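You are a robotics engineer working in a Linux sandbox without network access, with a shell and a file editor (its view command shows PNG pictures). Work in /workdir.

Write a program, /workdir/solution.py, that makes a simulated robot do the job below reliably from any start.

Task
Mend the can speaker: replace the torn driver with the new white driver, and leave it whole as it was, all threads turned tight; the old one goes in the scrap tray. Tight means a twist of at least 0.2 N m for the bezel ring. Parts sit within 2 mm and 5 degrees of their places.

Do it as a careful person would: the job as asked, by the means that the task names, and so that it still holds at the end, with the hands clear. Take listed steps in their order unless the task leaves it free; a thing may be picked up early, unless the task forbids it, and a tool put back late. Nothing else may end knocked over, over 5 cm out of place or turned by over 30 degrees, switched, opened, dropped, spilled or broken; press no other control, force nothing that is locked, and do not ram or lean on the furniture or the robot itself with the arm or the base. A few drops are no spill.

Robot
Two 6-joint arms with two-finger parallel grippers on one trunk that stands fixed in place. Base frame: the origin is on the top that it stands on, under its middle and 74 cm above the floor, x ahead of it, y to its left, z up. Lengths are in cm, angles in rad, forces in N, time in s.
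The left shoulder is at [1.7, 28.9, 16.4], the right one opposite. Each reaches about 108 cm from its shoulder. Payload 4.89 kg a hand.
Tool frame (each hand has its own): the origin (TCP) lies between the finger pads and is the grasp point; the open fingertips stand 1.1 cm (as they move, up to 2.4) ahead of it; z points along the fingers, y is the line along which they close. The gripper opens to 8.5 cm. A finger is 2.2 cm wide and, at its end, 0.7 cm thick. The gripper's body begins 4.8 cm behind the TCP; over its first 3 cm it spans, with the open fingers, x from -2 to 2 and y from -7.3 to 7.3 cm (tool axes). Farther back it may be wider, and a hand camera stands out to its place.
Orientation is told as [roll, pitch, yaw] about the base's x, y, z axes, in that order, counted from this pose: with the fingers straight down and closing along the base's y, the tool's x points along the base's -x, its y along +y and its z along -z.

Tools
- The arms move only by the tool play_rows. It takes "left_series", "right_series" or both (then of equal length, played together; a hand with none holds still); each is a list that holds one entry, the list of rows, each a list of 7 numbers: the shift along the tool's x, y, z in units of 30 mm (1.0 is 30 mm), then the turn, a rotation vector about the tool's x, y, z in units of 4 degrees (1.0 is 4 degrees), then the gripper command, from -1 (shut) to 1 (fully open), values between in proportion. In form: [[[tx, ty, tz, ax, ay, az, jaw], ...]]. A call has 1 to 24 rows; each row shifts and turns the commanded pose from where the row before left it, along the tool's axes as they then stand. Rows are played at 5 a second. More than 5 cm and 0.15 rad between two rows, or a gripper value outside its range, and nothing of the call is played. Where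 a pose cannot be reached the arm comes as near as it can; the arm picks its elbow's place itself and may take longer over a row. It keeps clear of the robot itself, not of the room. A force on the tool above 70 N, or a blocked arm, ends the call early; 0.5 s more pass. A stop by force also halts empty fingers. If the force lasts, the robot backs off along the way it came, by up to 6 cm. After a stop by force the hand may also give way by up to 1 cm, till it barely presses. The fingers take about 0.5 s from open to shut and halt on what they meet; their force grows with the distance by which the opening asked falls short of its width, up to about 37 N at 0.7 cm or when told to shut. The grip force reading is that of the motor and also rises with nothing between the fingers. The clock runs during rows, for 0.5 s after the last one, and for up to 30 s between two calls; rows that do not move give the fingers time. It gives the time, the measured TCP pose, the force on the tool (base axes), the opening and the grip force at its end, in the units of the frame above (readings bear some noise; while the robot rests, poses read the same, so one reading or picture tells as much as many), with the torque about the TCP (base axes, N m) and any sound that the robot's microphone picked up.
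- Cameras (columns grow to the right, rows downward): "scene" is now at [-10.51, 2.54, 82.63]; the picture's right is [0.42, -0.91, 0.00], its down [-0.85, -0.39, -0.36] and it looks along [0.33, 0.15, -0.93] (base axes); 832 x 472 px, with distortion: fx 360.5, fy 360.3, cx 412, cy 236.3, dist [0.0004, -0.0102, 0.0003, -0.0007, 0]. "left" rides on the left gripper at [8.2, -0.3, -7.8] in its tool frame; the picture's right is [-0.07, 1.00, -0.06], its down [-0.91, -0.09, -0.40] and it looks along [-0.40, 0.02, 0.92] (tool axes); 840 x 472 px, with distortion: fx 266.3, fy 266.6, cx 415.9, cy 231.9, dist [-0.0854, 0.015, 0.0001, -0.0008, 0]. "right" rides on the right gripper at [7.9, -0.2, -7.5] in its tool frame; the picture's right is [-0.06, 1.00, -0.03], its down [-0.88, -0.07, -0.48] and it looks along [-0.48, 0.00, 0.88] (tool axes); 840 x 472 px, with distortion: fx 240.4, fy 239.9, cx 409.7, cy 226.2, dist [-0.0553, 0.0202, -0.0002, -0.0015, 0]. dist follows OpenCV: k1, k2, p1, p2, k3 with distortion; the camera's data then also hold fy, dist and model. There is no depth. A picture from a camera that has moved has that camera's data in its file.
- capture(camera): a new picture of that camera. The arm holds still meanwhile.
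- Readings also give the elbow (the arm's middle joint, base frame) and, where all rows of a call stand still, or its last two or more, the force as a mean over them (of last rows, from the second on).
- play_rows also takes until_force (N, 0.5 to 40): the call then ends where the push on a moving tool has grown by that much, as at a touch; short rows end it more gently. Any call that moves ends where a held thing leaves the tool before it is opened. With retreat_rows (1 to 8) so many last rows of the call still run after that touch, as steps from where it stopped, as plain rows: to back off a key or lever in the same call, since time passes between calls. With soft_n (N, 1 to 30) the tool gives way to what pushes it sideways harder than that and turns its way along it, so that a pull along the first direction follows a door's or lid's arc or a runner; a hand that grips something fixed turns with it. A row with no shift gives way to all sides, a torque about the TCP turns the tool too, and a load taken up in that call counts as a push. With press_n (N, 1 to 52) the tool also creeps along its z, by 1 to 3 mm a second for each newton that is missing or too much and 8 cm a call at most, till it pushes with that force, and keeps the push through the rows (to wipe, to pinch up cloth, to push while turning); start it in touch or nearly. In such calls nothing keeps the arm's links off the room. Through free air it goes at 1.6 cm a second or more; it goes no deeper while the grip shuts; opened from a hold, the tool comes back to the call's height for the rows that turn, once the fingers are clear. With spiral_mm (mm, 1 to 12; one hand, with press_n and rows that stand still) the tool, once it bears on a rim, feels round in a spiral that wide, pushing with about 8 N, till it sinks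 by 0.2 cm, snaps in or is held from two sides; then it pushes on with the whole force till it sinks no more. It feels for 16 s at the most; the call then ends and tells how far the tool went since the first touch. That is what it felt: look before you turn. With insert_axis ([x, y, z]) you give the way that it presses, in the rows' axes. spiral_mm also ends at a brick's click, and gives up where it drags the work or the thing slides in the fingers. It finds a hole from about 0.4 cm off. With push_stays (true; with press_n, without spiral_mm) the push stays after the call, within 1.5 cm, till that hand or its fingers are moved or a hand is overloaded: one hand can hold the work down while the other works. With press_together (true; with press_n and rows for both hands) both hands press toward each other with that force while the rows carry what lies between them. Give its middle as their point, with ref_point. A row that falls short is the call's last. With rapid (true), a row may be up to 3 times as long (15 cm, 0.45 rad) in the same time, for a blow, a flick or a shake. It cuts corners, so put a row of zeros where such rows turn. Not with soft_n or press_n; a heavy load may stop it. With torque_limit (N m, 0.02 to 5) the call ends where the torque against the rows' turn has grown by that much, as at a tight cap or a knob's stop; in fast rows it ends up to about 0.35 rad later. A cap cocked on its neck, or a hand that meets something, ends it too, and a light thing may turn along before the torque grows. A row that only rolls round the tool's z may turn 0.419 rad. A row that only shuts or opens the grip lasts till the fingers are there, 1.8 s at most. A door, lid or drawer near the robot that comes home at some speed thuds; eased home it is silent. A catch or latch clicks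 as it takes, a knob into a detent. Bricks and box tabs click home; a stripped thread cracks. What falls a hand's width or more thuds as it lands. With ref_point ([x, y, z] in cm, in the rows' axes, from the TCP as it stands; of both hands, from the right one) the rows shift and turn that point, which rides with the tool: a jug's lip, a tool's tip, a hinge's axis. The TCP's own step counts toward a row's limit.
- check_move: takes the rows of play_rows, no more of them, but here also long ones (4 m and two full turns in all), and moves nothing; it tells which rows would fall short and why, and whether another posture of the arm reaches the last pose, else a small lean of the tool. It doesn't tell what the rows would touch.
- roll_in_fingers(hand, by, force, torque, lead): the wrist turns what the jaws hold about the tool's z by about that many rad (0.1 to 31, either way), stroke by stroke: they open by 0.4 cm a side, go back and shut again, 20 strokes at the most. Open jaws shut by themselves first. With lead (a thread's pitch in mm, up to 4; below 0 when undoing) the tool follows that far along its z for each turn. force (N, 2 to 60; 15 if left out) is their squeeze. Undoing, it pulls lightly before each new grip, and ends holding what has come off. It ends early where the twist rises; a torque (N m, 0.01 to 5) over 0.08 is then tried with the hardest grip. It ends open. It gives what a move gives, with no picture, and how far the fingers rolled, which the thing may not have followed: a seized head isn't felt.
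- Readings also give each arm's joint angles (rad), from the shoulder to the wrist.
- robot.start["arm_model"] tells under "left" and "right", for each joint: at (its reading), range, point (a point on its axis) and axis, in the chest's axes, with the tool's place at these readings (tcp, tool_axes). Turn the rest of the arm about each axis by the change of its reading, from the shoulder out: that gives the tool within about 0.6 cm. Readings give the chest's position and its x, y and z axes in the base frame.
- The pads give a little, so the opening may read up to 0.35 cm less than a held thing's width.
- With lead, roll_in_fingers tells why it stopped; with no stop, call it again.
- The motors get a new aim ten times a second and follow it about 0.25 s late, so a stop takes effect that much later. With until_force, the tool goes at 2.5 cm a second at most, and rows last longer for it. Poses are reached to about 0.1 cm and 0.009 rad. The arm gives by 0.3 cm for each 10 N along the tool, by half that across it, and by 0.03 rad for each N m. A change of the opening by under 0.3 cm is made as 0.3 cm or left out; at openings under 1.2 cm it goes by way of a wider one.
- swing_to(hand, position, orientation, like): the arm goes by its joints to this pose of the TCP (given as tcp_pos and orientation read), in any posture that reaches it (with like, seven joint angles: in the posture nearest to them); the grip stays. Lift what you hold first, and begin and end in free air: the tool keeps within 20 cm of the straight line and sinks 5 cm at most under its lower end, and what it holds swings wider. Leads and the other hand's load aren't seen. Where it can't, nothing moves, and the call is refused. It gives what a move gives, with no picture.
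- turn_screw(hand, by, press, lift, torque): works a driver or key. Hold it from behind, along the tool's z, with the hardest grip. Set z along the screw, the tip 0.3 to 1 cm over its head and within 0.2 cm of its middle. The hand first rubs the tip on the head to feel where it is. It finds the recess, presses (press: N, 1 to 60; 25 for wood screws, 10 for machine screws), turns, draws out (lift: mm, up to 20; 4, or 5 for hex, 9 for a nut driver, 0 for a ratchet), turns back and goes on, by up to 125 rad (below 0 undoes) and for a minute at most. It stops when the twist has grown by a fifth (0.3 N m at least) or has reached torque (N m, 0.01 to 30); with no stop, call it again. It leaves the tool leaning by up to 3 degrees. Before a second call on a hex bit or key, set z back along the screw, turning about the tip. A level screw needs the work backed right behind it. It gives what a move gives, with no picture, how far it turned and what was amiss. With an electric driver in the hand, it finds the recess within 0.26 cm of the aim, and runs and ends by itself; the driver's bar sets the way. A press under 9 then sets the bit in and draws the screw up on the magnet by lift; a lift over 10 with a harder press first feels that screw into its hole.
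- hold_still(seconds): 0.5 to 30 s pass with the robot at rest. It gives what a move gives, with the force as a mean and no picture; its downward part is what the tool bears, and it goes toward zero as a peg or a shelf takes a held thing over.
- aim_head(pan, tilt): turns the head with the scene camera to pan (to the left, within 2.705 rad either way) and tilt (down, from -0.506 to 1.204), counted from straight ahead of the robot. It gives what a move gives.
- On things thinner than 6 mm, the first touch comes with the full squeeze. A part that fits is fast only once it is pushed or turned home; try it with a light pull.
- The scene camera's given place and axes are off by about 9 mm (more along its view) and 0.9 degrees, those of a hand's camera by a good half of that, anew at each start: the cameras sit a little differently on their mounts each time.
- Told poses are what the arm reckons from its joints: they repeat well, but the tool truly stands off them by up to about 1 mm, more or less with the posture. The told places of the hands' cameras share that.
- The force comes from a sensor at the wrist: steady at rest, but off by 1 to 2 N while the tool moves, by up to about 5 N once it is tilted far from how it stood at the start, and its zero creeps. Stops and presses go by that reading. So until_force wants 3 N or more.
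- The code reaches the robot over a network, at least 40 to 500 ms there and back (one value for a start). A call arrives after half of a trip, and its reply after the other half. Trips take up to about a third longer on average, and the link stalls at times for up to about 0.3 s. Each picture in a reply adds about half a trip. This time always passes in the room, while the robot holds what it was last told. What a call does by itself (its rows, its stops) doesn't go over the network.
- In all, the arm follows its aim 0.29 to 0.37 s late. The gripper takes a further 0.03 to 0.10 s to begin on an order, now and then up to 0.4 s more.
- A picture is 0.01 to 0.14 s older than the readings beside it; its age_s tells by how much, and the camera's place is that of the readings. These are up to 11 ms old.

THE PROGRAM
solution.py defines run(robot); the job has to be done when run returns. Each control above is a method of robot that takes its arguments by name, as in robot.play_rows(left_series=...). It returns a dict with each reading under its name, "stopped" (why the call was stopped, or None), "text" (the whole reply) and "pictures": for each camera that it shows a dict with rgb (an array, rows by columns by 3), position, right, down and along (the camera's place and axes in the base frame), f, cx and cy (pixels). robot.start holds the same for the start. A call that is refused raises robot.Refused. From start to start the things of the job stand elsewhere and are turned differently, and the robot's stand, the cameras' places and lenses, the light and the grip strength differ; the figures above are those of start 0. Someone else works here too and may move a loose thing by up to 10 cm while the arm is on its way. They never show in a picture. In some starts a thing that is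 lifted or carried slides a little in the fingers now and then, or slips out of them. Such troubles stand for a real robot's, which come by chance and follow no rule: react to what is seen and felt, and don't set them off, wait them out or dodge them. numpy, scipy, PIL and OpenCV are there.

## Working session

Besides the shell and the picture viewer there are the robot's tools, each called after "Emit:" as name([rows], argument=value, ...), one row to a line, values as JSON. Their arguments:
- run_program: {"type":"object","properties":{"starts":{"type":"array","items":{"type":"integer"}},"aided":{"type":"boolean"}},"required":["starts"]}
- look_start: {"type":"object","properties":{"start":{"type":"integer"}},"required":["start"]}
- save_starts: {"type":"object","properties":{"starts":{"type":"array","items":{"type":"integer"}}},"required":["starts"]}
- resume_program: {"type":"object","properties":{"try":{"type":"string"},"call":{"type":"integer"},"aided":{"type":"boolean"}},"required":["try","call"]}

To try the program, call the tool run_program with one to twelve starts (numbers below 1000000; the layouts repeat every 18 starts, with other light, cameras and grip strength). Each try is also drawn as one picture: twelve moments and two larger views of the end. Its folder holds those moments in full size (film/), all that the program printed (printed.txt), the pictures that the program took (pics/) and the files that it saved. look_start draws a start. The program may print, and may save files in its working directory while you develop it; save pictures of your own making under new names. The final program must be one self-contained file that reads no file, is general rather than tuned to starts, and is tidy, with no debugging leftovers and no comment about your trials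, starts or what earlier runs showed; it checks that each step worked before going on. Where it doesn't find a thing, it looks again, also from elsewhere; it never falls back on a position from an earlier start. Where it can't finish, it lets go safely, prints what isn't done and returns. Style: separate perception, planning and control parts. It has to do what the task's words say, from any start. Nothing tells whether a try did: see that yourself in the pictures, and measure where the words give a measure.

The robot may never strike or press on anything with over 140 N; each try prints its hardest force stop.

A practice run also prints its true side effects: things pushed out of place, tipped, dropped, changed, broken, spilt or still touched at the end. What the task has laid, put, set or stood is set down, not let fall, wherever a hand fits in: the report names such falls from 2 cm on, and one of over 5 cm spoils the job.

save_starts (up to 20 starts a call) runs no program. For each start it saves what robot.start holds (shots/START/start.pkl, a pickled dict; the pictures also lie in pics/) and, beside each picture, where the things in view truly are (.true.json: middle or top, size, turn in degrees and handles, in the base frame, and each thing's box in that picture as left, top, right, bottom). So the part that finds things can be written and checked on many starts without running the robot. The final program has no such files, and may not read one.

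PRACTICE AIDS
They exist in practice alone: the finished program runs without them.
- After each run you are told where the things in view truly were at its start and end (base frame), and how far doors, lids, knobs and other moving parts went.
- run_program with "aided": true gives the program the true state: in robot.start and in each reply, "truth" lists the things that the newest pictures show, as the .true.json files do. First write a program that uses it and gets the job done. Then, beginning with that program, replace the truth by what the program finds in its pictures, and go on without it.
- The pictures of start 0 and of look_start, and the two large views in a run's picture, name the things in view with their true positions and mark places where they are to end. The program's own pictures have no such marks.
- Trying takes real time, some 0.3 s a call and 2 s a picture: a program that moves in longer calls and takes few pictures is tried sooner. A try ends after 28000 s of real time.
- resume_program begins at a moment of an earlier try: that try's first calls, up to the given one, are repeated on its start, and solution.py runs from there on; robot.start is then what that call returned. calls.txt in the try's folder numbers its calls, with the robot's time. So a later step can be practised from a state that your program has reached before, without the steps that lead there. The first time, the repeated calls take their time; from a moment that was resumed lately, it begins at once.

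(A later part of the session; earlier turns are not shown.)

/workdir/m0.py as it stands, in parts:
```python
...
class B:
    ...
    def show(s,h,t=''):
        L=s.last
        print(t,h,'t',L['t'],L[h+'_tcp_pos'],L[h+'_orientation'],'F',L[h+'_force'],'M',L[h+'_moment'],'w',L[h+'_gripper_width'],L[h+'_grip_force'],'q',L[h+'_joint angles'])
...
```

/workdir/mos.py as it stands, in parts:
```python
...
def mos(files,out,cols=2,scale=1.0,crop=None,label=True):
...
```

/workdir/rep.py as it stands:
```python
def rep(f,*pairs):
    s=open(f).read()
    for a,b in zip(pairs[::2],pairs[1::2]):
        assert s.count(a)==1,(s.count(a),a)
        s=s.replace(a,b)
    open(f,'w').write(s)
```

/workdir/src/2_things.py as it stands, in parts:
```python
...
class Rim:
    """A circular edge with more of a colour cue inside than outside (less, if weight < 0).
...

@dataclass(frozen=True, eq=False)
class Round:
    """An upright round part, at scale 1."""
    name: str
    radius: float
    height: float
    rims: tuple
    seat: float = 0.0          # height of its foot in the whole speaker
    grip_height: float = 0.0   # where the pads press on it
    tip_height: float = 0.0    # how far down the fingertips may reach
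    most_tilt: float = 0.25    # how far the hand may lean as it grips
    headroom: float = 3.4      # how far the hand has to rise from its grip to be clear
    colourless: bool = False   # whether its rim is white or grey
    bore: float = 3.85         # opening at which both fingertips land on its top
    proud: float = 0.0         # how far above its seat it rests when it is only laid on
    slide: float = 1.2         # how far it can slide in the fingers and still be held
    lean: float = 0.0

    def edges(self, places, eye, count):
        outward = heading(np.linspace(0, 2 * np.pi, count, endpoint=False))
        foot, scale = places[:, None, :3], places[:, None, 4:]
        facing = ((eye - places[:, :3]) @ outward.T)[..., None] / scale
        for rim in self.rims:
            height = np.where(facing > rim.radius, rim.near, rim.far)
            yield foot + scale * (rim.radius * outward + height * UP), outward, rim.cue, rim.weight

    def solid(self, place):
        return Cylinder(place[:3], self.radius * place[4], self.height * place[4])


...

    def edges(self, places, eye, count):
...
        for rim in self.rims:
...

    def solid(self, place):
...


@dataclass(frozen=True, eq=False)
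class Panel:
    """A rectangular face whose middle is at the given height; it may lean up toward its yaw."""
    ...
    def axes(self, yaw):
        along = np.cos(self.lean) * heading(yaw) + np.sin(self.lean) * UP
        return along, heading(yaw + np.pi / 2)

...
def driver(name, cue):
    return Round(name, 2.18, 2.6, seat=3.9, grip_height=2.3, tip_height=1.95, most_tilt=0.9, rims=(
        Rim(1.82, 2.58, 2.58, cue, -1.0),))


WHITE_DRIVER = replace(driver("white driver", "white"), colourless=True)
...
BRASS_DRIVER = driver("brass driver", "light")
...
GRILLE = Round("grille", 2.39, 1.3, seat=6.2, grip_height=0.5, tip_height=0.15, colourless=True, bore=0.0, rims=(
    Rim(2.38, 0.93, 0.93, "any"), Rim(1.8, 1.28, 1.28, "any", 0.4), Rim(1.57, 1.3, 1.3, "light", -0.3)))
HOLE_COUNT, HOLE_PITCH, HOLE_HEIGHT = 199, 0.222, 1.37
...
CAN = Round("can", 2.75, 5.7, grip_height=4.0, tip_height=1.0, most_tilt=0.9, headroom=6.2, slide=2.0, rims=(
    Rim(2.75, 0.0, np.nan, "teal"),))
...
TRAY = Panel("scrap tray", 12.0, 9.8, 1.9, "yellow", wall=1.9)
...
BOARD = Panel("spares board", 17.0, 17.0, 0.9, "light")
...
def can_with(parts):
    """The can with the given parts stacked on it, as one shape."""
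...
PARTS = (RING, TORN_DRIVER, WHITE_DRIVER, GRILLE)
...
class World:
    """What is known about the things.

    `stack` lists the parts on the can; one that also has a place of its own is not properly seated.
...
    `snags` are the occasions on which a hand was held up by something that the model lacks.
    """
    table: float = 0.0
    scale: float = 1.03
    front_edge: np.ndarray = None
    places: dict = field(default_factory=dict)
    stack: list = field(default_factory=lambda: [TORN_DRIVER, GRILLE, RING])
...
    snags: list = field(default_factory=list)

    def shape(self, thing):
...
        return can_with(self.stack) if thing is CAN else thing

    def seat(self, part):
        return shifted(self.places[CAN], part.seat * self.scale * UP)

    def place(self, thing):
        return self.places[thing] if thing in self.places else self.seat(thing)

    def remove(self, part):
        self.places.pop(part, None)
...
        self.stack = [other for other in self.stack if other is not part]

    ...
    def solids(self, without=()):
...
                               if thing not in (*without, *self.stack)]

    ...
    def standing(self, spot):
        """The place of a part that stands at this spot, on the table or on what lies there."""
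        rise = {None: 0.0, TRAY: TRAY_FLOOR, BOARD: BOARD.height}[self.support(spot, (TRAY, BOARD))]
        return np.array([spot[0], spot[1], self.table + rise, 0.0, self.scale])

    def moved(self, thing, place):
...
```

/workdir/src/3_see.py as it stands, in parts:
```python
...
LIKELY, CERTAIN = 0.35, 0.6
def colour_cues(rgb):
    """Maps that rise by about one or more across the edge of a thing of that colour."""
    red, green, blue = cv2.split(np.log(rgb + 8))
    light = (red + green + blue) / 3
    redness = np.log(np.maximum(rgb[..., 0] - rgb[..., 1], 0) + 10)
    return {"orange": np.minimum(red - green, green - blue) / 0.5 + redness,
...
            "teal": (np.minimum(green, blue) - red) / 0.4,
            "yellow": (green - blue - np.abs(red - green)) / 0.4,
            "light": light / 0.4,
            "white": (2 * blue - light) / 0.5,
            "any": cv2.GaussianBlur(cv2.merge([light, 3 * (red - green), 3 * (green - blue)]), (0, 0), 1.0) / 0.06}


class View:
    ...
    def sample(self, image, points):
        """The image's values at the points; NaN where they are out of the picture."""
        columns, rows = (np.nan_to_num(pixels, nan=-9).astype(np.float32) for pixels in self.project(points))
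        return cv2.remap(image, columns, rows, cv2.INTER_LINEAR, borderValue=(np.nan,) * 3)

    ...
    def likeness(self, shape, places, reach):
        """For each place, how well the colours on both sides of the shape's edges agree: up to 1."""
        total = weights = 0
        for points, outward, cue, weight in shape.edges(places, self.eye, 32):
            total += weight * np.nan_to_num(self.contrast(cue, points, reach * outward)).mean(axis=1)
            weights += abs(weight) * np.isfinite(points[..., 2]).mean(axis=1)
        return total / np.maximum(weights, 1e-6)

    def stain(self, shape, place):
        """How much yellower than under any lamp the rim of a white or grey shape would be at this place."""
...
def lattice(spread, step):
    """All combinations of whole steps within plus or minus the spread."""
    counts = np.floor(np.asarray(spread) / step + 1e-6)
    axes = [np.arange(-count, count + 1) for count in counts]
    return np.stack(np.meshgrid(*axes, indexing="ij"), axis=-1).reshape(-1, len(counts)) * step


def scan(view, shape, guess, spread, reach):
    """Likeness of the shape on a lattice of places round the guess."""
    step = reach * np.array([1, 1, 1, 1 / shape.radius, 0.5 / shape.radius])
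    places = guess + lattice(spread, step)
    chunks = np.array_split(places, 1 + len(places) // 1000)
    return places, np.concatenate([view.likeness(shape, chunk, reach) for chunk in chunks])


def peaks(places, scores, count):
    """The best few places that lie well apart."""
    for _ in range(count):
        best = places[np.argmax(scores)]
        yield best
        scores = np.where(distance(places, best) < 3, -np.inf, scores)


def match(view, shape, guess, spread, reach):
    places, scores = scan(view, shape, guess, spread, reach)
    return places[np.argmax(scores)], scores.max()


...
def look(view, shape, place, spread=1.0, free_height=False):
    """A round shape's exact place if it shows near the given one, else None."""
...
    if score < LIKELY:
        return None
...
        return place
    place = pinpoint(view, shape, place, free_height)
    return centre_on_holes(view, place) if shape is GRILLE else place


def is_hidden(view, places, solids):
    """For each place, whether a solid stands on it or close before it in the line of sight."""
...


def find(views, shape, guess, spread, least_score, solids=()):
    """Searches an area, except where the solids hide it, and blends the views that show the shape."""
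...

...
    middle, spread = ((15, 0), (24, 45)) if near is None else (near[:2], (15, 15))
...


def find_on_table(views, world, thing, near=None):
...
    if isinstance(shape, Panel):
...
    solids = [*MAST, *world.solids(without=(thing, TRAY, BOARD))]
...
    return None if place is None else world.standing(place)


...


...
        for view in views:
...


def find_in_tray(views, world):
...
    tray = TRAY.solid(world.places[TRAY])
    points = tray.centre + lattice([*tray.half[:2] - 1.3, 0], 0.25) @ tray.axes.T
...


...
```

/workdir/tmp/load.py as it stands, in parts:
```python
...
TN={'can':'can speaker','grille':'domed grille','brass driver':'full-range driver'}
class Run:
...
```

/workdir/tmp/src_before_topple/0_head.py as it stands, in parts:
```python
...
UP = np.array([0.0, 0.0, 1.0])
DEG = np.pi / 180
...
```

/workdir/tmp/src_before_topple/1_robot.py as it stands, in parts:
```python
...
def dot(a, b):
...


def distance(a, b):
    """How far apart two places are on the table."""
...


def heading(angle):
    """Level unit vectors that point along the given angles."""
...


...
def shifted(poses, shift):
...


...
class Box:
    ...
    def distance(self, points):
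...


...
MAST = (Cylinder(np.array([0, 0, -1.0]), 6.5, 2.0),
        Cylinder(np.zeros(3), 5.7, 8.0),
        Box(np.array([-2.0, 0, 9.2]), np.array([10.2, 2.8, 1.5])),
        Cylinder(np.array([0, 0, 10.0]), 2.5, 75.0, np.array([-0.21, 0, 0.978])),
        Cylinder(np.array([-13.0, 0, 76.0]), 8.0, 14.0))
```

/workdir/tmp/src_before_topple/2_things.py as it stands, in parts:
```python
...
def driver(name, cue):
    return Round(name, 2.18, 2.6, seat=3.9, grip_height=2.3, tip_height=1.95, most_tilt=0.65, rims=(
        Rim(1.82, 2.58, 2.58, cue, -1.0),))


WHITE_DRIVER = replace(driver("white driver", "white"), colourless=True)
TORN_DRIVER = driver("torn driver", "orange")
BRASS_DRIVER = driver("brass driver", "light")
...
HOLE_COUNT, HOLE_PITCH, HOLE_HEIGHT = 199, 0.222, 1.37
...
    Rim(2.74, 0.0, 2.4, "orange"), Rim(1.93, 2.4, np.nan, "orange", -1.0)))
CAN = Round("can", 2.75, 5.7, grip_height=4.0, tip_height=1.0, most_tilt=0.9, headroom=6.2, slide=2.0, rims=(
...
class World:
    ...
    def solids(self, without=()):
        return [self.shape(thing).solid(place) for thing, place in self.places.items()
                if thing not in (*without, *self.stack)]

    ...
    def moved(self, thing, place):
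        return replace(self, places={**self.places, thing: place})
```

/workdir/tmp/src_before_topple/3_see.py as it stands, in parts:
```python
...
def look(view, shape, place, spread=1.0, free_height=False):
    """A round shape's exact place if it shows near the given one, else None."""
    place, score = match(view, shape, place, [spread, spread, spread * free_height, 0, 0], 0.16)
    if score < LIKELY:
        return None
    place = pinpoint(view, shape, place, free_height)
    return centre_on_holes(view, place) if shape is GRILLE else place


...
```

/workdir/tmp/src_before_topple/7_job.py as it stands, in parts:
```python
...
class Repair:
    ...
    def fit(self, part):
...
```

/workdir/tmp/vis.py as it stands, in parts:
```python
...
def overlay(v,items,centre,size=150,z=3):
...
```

View /workdir/tmp/a.png

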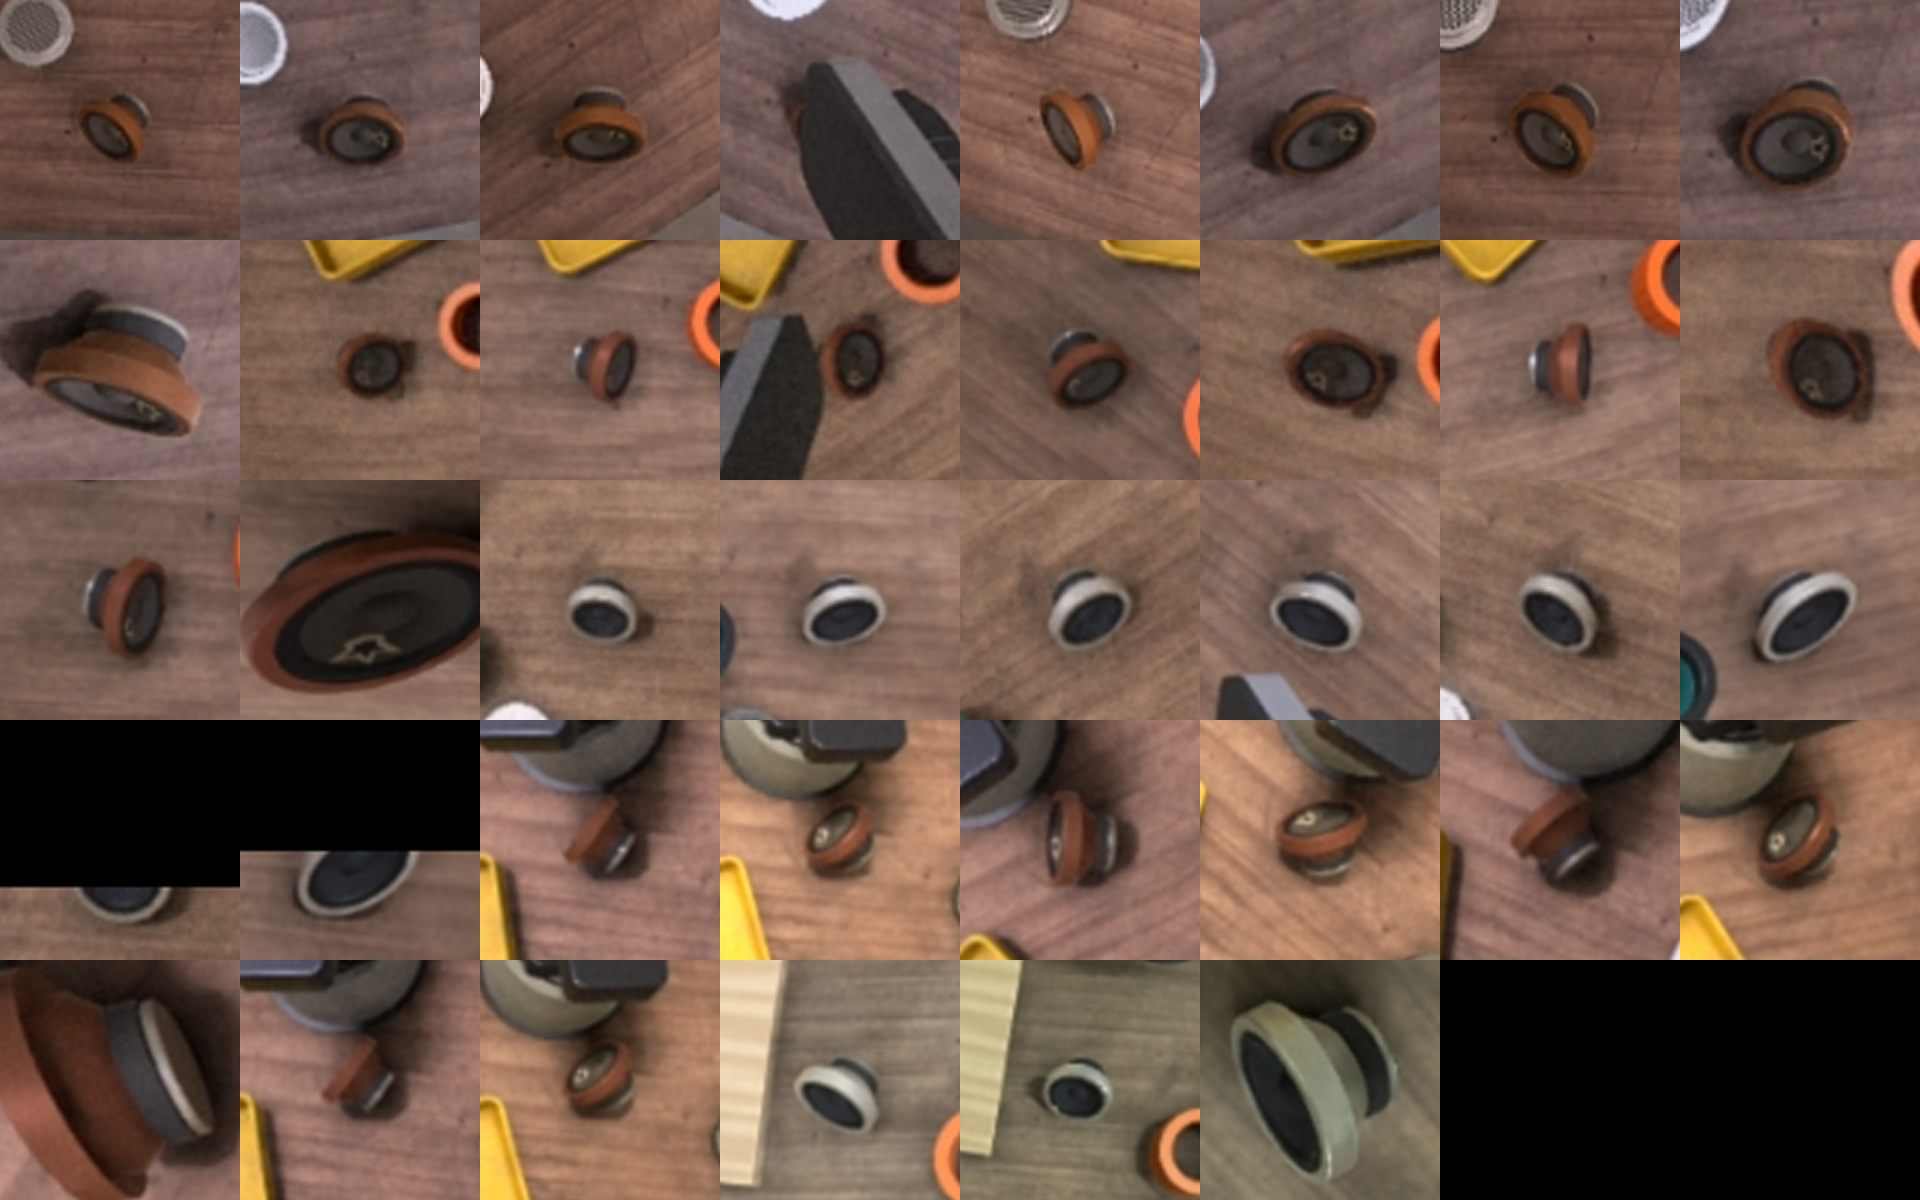

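```bash
cd /workdir && cp -r src tmp/src_before_topple && python3 - <<'EOF'
from rep import rep
rep('src/2_things.py',
'''    slide: float = 1.2         # how far it can slide in the fingers and still be held
''','''    slide: float = 1.2         # how far it can slide in the fingers and still be held
    lean: float = 0.0
''',
'''@dataclass(frozen=True, eq=False)
class Panel:''','''class Lying(Round):
    """A driver on its side.  Its place is under the middle of its flange, and it faces toward its yaw."""

    def edges(self, places, eye, count):
        foot, yaw, scale = places[:, None, :3], places[:, None, 3], places[:, None, 4:]
        axis, across = np.sin(self.lean) * heading(yaw) + np.cos(self.lean) * UP, heading(yaw + np.pi / 2)
        angles = np.linspace(0, 2 * np.pi, count, endpoint=False)[:, None]
        outward = np.cos(angles) * across + np.sin(angles) * np.cross(axis, across)
        face = foot + scale * (self.grip_height * UP + 0.28 * axis)
        face[dot(eye - face, axis) < 0.2 * np.linalg.norm(eye - face, axis=-1)] = np.nan
        for rim in self.rims:
            yield face + scale * rim.radius * outward, outward, rim.cue, rim.weight

    def solid(self, place):
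        return super().solid(shifted(place, -0.5 * heading(place[3])))


@dataclass(frozen=True, eq=False)
class Panel:''',
'''tip_height=1.95, most_tilt=0.65, rims=(''','''tip_height=1.95, most_tilt=0.9, rims=(''',
'''TORN_DRIVER = driver("torn driver", "orange")''','''TORN_DRIVER = driver("torn driver", "red")''',
'''GRILLE = Round(''','''LYING = {part: Lying(part.name, part.radius, 4.2, part.rims, grip_height=2.1, headroom=4.4, lean=63 * DEG)
         for part in (WHITE_DRIVER, TORN_DRIVER)}
GRILLE = Round(''',
'''RING = Round("bezel ring", 2.79, 2.4, seat=5.1, grip_height=1.6, tip_height=0.3, proud=0.36, slide=2.0, rims=(
    Rim(2.74, 0.0, 2.4, "orange"), Rim(1.93, 2.4, np.nan, "orange", -1.0)))''',
'''RING = Round("bezel ring", 2.79, 2.4, seat=5.1, grip_height=1.6, tip_height=0.3, most_tilt=0.65, proud=0.36, slide=2.0,
             rims=(Rim(2.74, 0.0, 2.4, "orange"), Rim(1.93, 2.4, np.nan, "orange", -1.0)))''',
'''    `snags` are the occasions on which a hand was held up by something that the model lacks.
''','''    `toppled` holds the drivers that lie on their sides.
    `clutter` are solids at places where something may stand, until the next look over the table.
    `snags` are the occasions on which a hand was held up by something that the model lacks.
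''',
'''    snags: list = field(default_factory=list)

    def shape(self, thing):
        return can_with(self.stack) if thing is CAN else thing
''','''    toppled: frozenset = frozenset()
    clutter: list = field(default_factory=list)
    snags: list = field(default_factory=list)

    def shape(self, thing):
        if thing in self.toppled:
            return LYING[thing]
        return can_with(self.stack) if thing is CAN else thing
''',
'''        self.places.pop(part, None)
''','''        self.places.pop(part, None)
        self.toppled -= {part}
''',
'''        return [self.shape(thing).solid(place) for thing, place in self.places.items()
                if thing not in (*without, *self.stack)]''','''        return self.clutter + [self.shape(thing).solid(place) for thing, place in self.places.items()
                               if thing not in (*without, *self.stack)]''',
'''        return replace(self, places={**self.places, thing: place})''',
'''        return replace(self, places={**self.places, thing: place}, toppled=self.toppled - {thing})''')

rep('src/3_see.py',
'''            "teal": (np''','''            "red": redness / 0.7,
            "teal": (np''',
'''    place, score = match(view, shape, place, [spread, spread, spread * free_height, 0, 0], 0.16)
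    if score < LIKELY:
        return None
''','''    place, score = match(view, shape, place, [spread, spread, spread * free_height, shape.lean / 3, 0], 0.16)
    if score < LIKELY:
        return None
    if shape.lean:
        return place
''',
'''def find_in_tray(views, world):
    """Where something dark lies in the tray, whichever way up; None if the tray is empty."""
    tray = TRAY.solid(world.places[TRAY])
    points = tray.centre + lattice([*tray.half[:2] - 1.3, 0], 0.25) @ tray.axes.T
    shades = [np.nan_to_num(view.sample(view.rgb, points[None]))[0, :, 1] for view in views]
    dark = np.all([shade < 0.5 * np.percentile(shade, 70) for shade in shades], axis=0)
    return world.standing(points[dark].mean(axis=0)) if dark.mean() > 0.04 else None
''','''def agreed_match(views, shape, guess, spread, solids):
    """The place near the guess that fits best in three views at once, and its score."""
    places = guess + lattice(spread, np.array([0.2, 0.2, 0.3, 0.1, 1.0]))
    scores = [view.likeness(shape, places, 0.2) * ~is_hidden(view, guess[None], solids) for view in views]
    agreed = np.sort(scores, axis=0)[-3:].mean(axis=0)
    place = places[np.argmax(agreed)]
    return place, agreed.max() - 2 * min(view.stain(shape, place) for view in views)


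def find_strayed(views, world, part, near):
    """The shape and place of a part that may have fallen on its side or onto the can; None if it does not show."""
    solids = [*MAST, *world.solids(without=(part, TRAY, BOARD))]
    found = [(part, *agreed_match(views, part, world.seat(part), [2.4, 2.4, 0.9, 0, 0], MAST))]
    for shape in {part, LYING.get(part, part)}:
        guess, spread = search_area(world, near)
        for view in views:
            places, scores = scan(view, shape, guess, [*spread, 0, np.pi * bool(shape.lean), 0], 0.3)
            scores[scores > LIKELY] *= ~is_hidden(view, places[scores > LIKELY], solids)
            for peak in peaks(places, scores, 3):
                peak = np.r_[world.standing(peak)[:3], peak[3:]]
                found.append((shape, *agreed_match(views, shape, peak, [1.2, 1.2, 0, shape.lean / 2, 0], solids)))
    shape, place, score = max(found, key=lambda fit: fit[2])
    return (shape, place) if score > 0.5 else None


def find_in_tray(views, world):
    """Where something lies in the tray, whichever way up; None if the tray is empty."""
    tray = TRAY.solid(world.places[TRAY])
    points = tray.centre + lattice([*tray.half[:2] - 1.3, 0], 0.25) @ tray.axes.T
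    hues = [np.nan_to_num(view.sample(view.cues["yellow"], points[None]))[0] for view in views]
    covered = np.all([hue < 0.4 * np.percentile(hues, 80) for hue in hues], axis=0)
    return world.standing(points[covered].mean(axis=0)) if covered.mean() > 0.03 else None
''',
'''def find_on_table(views, world, thing, near=None):
    """Searches for a thing near a place, or all over the table."""
    shape = world.shape(thing)
    middle, spread = ((15, 0), (24, 45)) if near is None else (near[:2], (15, 15))
    if isinstance(shape, Panel):
        return find(views, shape, np.r_[middle, world.table, 0, 1], [*spread, 0, np.pi / 2, 0], CERTAIN)
    solids = [*MAST, *world.solids(without=(thing, TRAY, BOARD))]
    place = find(views, shape, np.r_[middle, world.table + 0.3, 0, world.scale], [*spread, 0, 0, 0.07], CERTAIN, solids)
''','''def search_area(world, near):
    """A first guess and how far to search round it: near a place, or else all over the table."""
    middle, spread = ((15, 0), (24, 45)) if near is None else (near[:2], (15, 15))
    return np.r_[middle, world.table + 0.3, 0, world.scale], spread


def find_on_table(views, world, thing, near=None):
    shape, (guess, spread) = world.shape(thing), search_area(world, near)
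    if isinstance(shape, Panel):
        return find(views, shape, np.r_[guess[:2], world.table, 0, 1], [*spread, 0, np.pi / 2, 0], CERTAIN)
    solids = [*MAST, *world.solids(without=(thing, TRAY, BOARD))]
    place = find(views, shape, guess, [*spread, 0, 0, 0.07], CERTAIN, solids)
''')
EOF
cat > tmp/t9.py <<'EOF'
exec(open('tmp/load.py').read())
def world_at(r,n,skip):
    g=[x for x in r.looks if x['name']=='can' and x['n']<n][-1]['guess']; w=World(g[2],g[4],stack=[]); V=[r.view(n),r.view(n+1)]
    for th in (TRAY,BOARD): w.places[th]=find_on_table(V,w,th)
    w.places={a:b for a,b in w.places.items() if b is not None}
    for th in (CAN,*PARTS):
        if th is not skip: w.places[th]=w.standing(r.foot(n,th.name))
    return w
_am=agreed_match; F=[]
def agreed_match(*a): x=_am(*a); F.append((x[1],bool(a[1].lean),x[0])); return x
ims=[]
for s,n,m,parts in ((144,37,8,(TORN_DRIVER,RING,GRILLE,WHITE_DRIVER)),(146,45,8,(WHITE_DRIVER,TORN_DRIVER,GRILLE)),(147,37,6,(TORN_DRIVER,WHITE_DRIVER,RING,GRILLE)),(148,40,2,(WHITE_DRIVER,TORN_DRIVER)),(142,40,8,PARTS)):
    r=Run('037_start%d'%s); V=[r.view(n+i) for i in range(m)]
    for part in parts:
        w=world_at(r,n,part); t=r.foot(n,part.name); F.clear(); t0=time.time(); f=find_strayed(V,w,part,t+[4,3,0])
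        top=lambda c:max([x[0] for x in F if c(x)],default=0)
        print(s,part.name,r.caps[n-1][1][TN.get(part.name,part.name)]['tilt'],f and (bool(f[0].lean),(f[1][:2]-t[:2])),'up %.2f lying %.2f else %.2f can %.2f'%(top(lambda x:not x[1] and distance(x[2],t)<3),top(lambda x:x[1] and distance(x[2],t)<3),top(lambda x:distance(x[2],t)>3),F[0][0]),'%.0fs'%(time.time()-t0),'tray',find_in_tray(V,w))
        if f and f[0].lean: ims+=[overlay(v,[f],f[1][:3]+2*UP,80,3) for v in (V*4)[:8]]
mos(ims,'tmp/a.png',8)
EOF
python3 tmp/t9.py
```

```text
144 torn driver 63 (True, array([ 0.8, -0.4])) up 0.35 lying 0.65 else 0.39 can 0.39 14s tray None
144 bezel ring 0 (False, array([ 0.1, -0.2])) up 0.83 lying 0.00 else 0.24 can 0.24 1s tray None
144 grille 0 (False, array([0., 0.])) up 0.86 lying 0.00 else 0.71 can 0.71 3s tray None
144 white driver 0 (False, array([0.2, 0.1])) up 0.89 lying 0.57 else 0.32 can 0.32 13s tray None
146 white driver 63 (True, array([ 0.9, -0. ])) up 0.42 lying 0.84 else 0.37 can 0.33 14s tray None
146 torn driver 63 (True, array([0.3, 0.8])) up 0.51 lying 0.64 else 0.47 can 0.31 14s tray None
146 grille 0 (False, array([0.1, 0.1])) up 0.86 lying 0.00 else 0.73 can 0.73 3s tray None
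147 torn driver 63 None up 0.18 lying 0.42 else 0.40 can 0.40 10s tray None
147 white driver 0 (False, array([0. , 0.1])) up 0.94 lying 0.66 else 0.42 can 0.25 10s tray None
147 bezel ring 0 (False, array([0.1, 0.1])) up 0.82 lying 0.00 else 0.22 can 0.13 1s tray None
147 grille 0 (False, array([-0.1,  0. ])) up 0.85 lying 0.00 else 0.73 can 0.73 2s tray None
148 white driver 63 (True, array([ 1. , -0.3])) up 0.38 lying 0.80 else 0.33 can 0.33 3s tray [ 2.87 23.25 -0.1   0.    1.01]
148 torn driver 0 (False, array([0.3, 0. ])) up 0.66 lying 0.48 else 0.24 can 0.22 3s tray [ 2.87 23.25 -0.1   0.    1.01]
142 bezel ring 0 (False, array([ 0.1, -0.1])) up 0.90 lying 0.00 else 0.22 can 0.20 1s tray [14.85 18.25  0.03  0.    1.11]
142 torn driver 0 (False, array([ 0.1, -0.1])) up 0.80 lying 0.64 else 0.29 can 0.29 15s tray [14.85 18.25  0.03  0.    1.11]
142 white driver 180 None up 0.00 lying 0.32 else 0.44 can 0.29 14s tray [14.85 18.25  0.03  0.    1.11]
142 grille 0 (False, array([ 0.1, -0.1])) up 0.86 lying 0.00 else 0.75 can 0.75 3s tray [14.85 18.25  0.03  0.    1.11]
```

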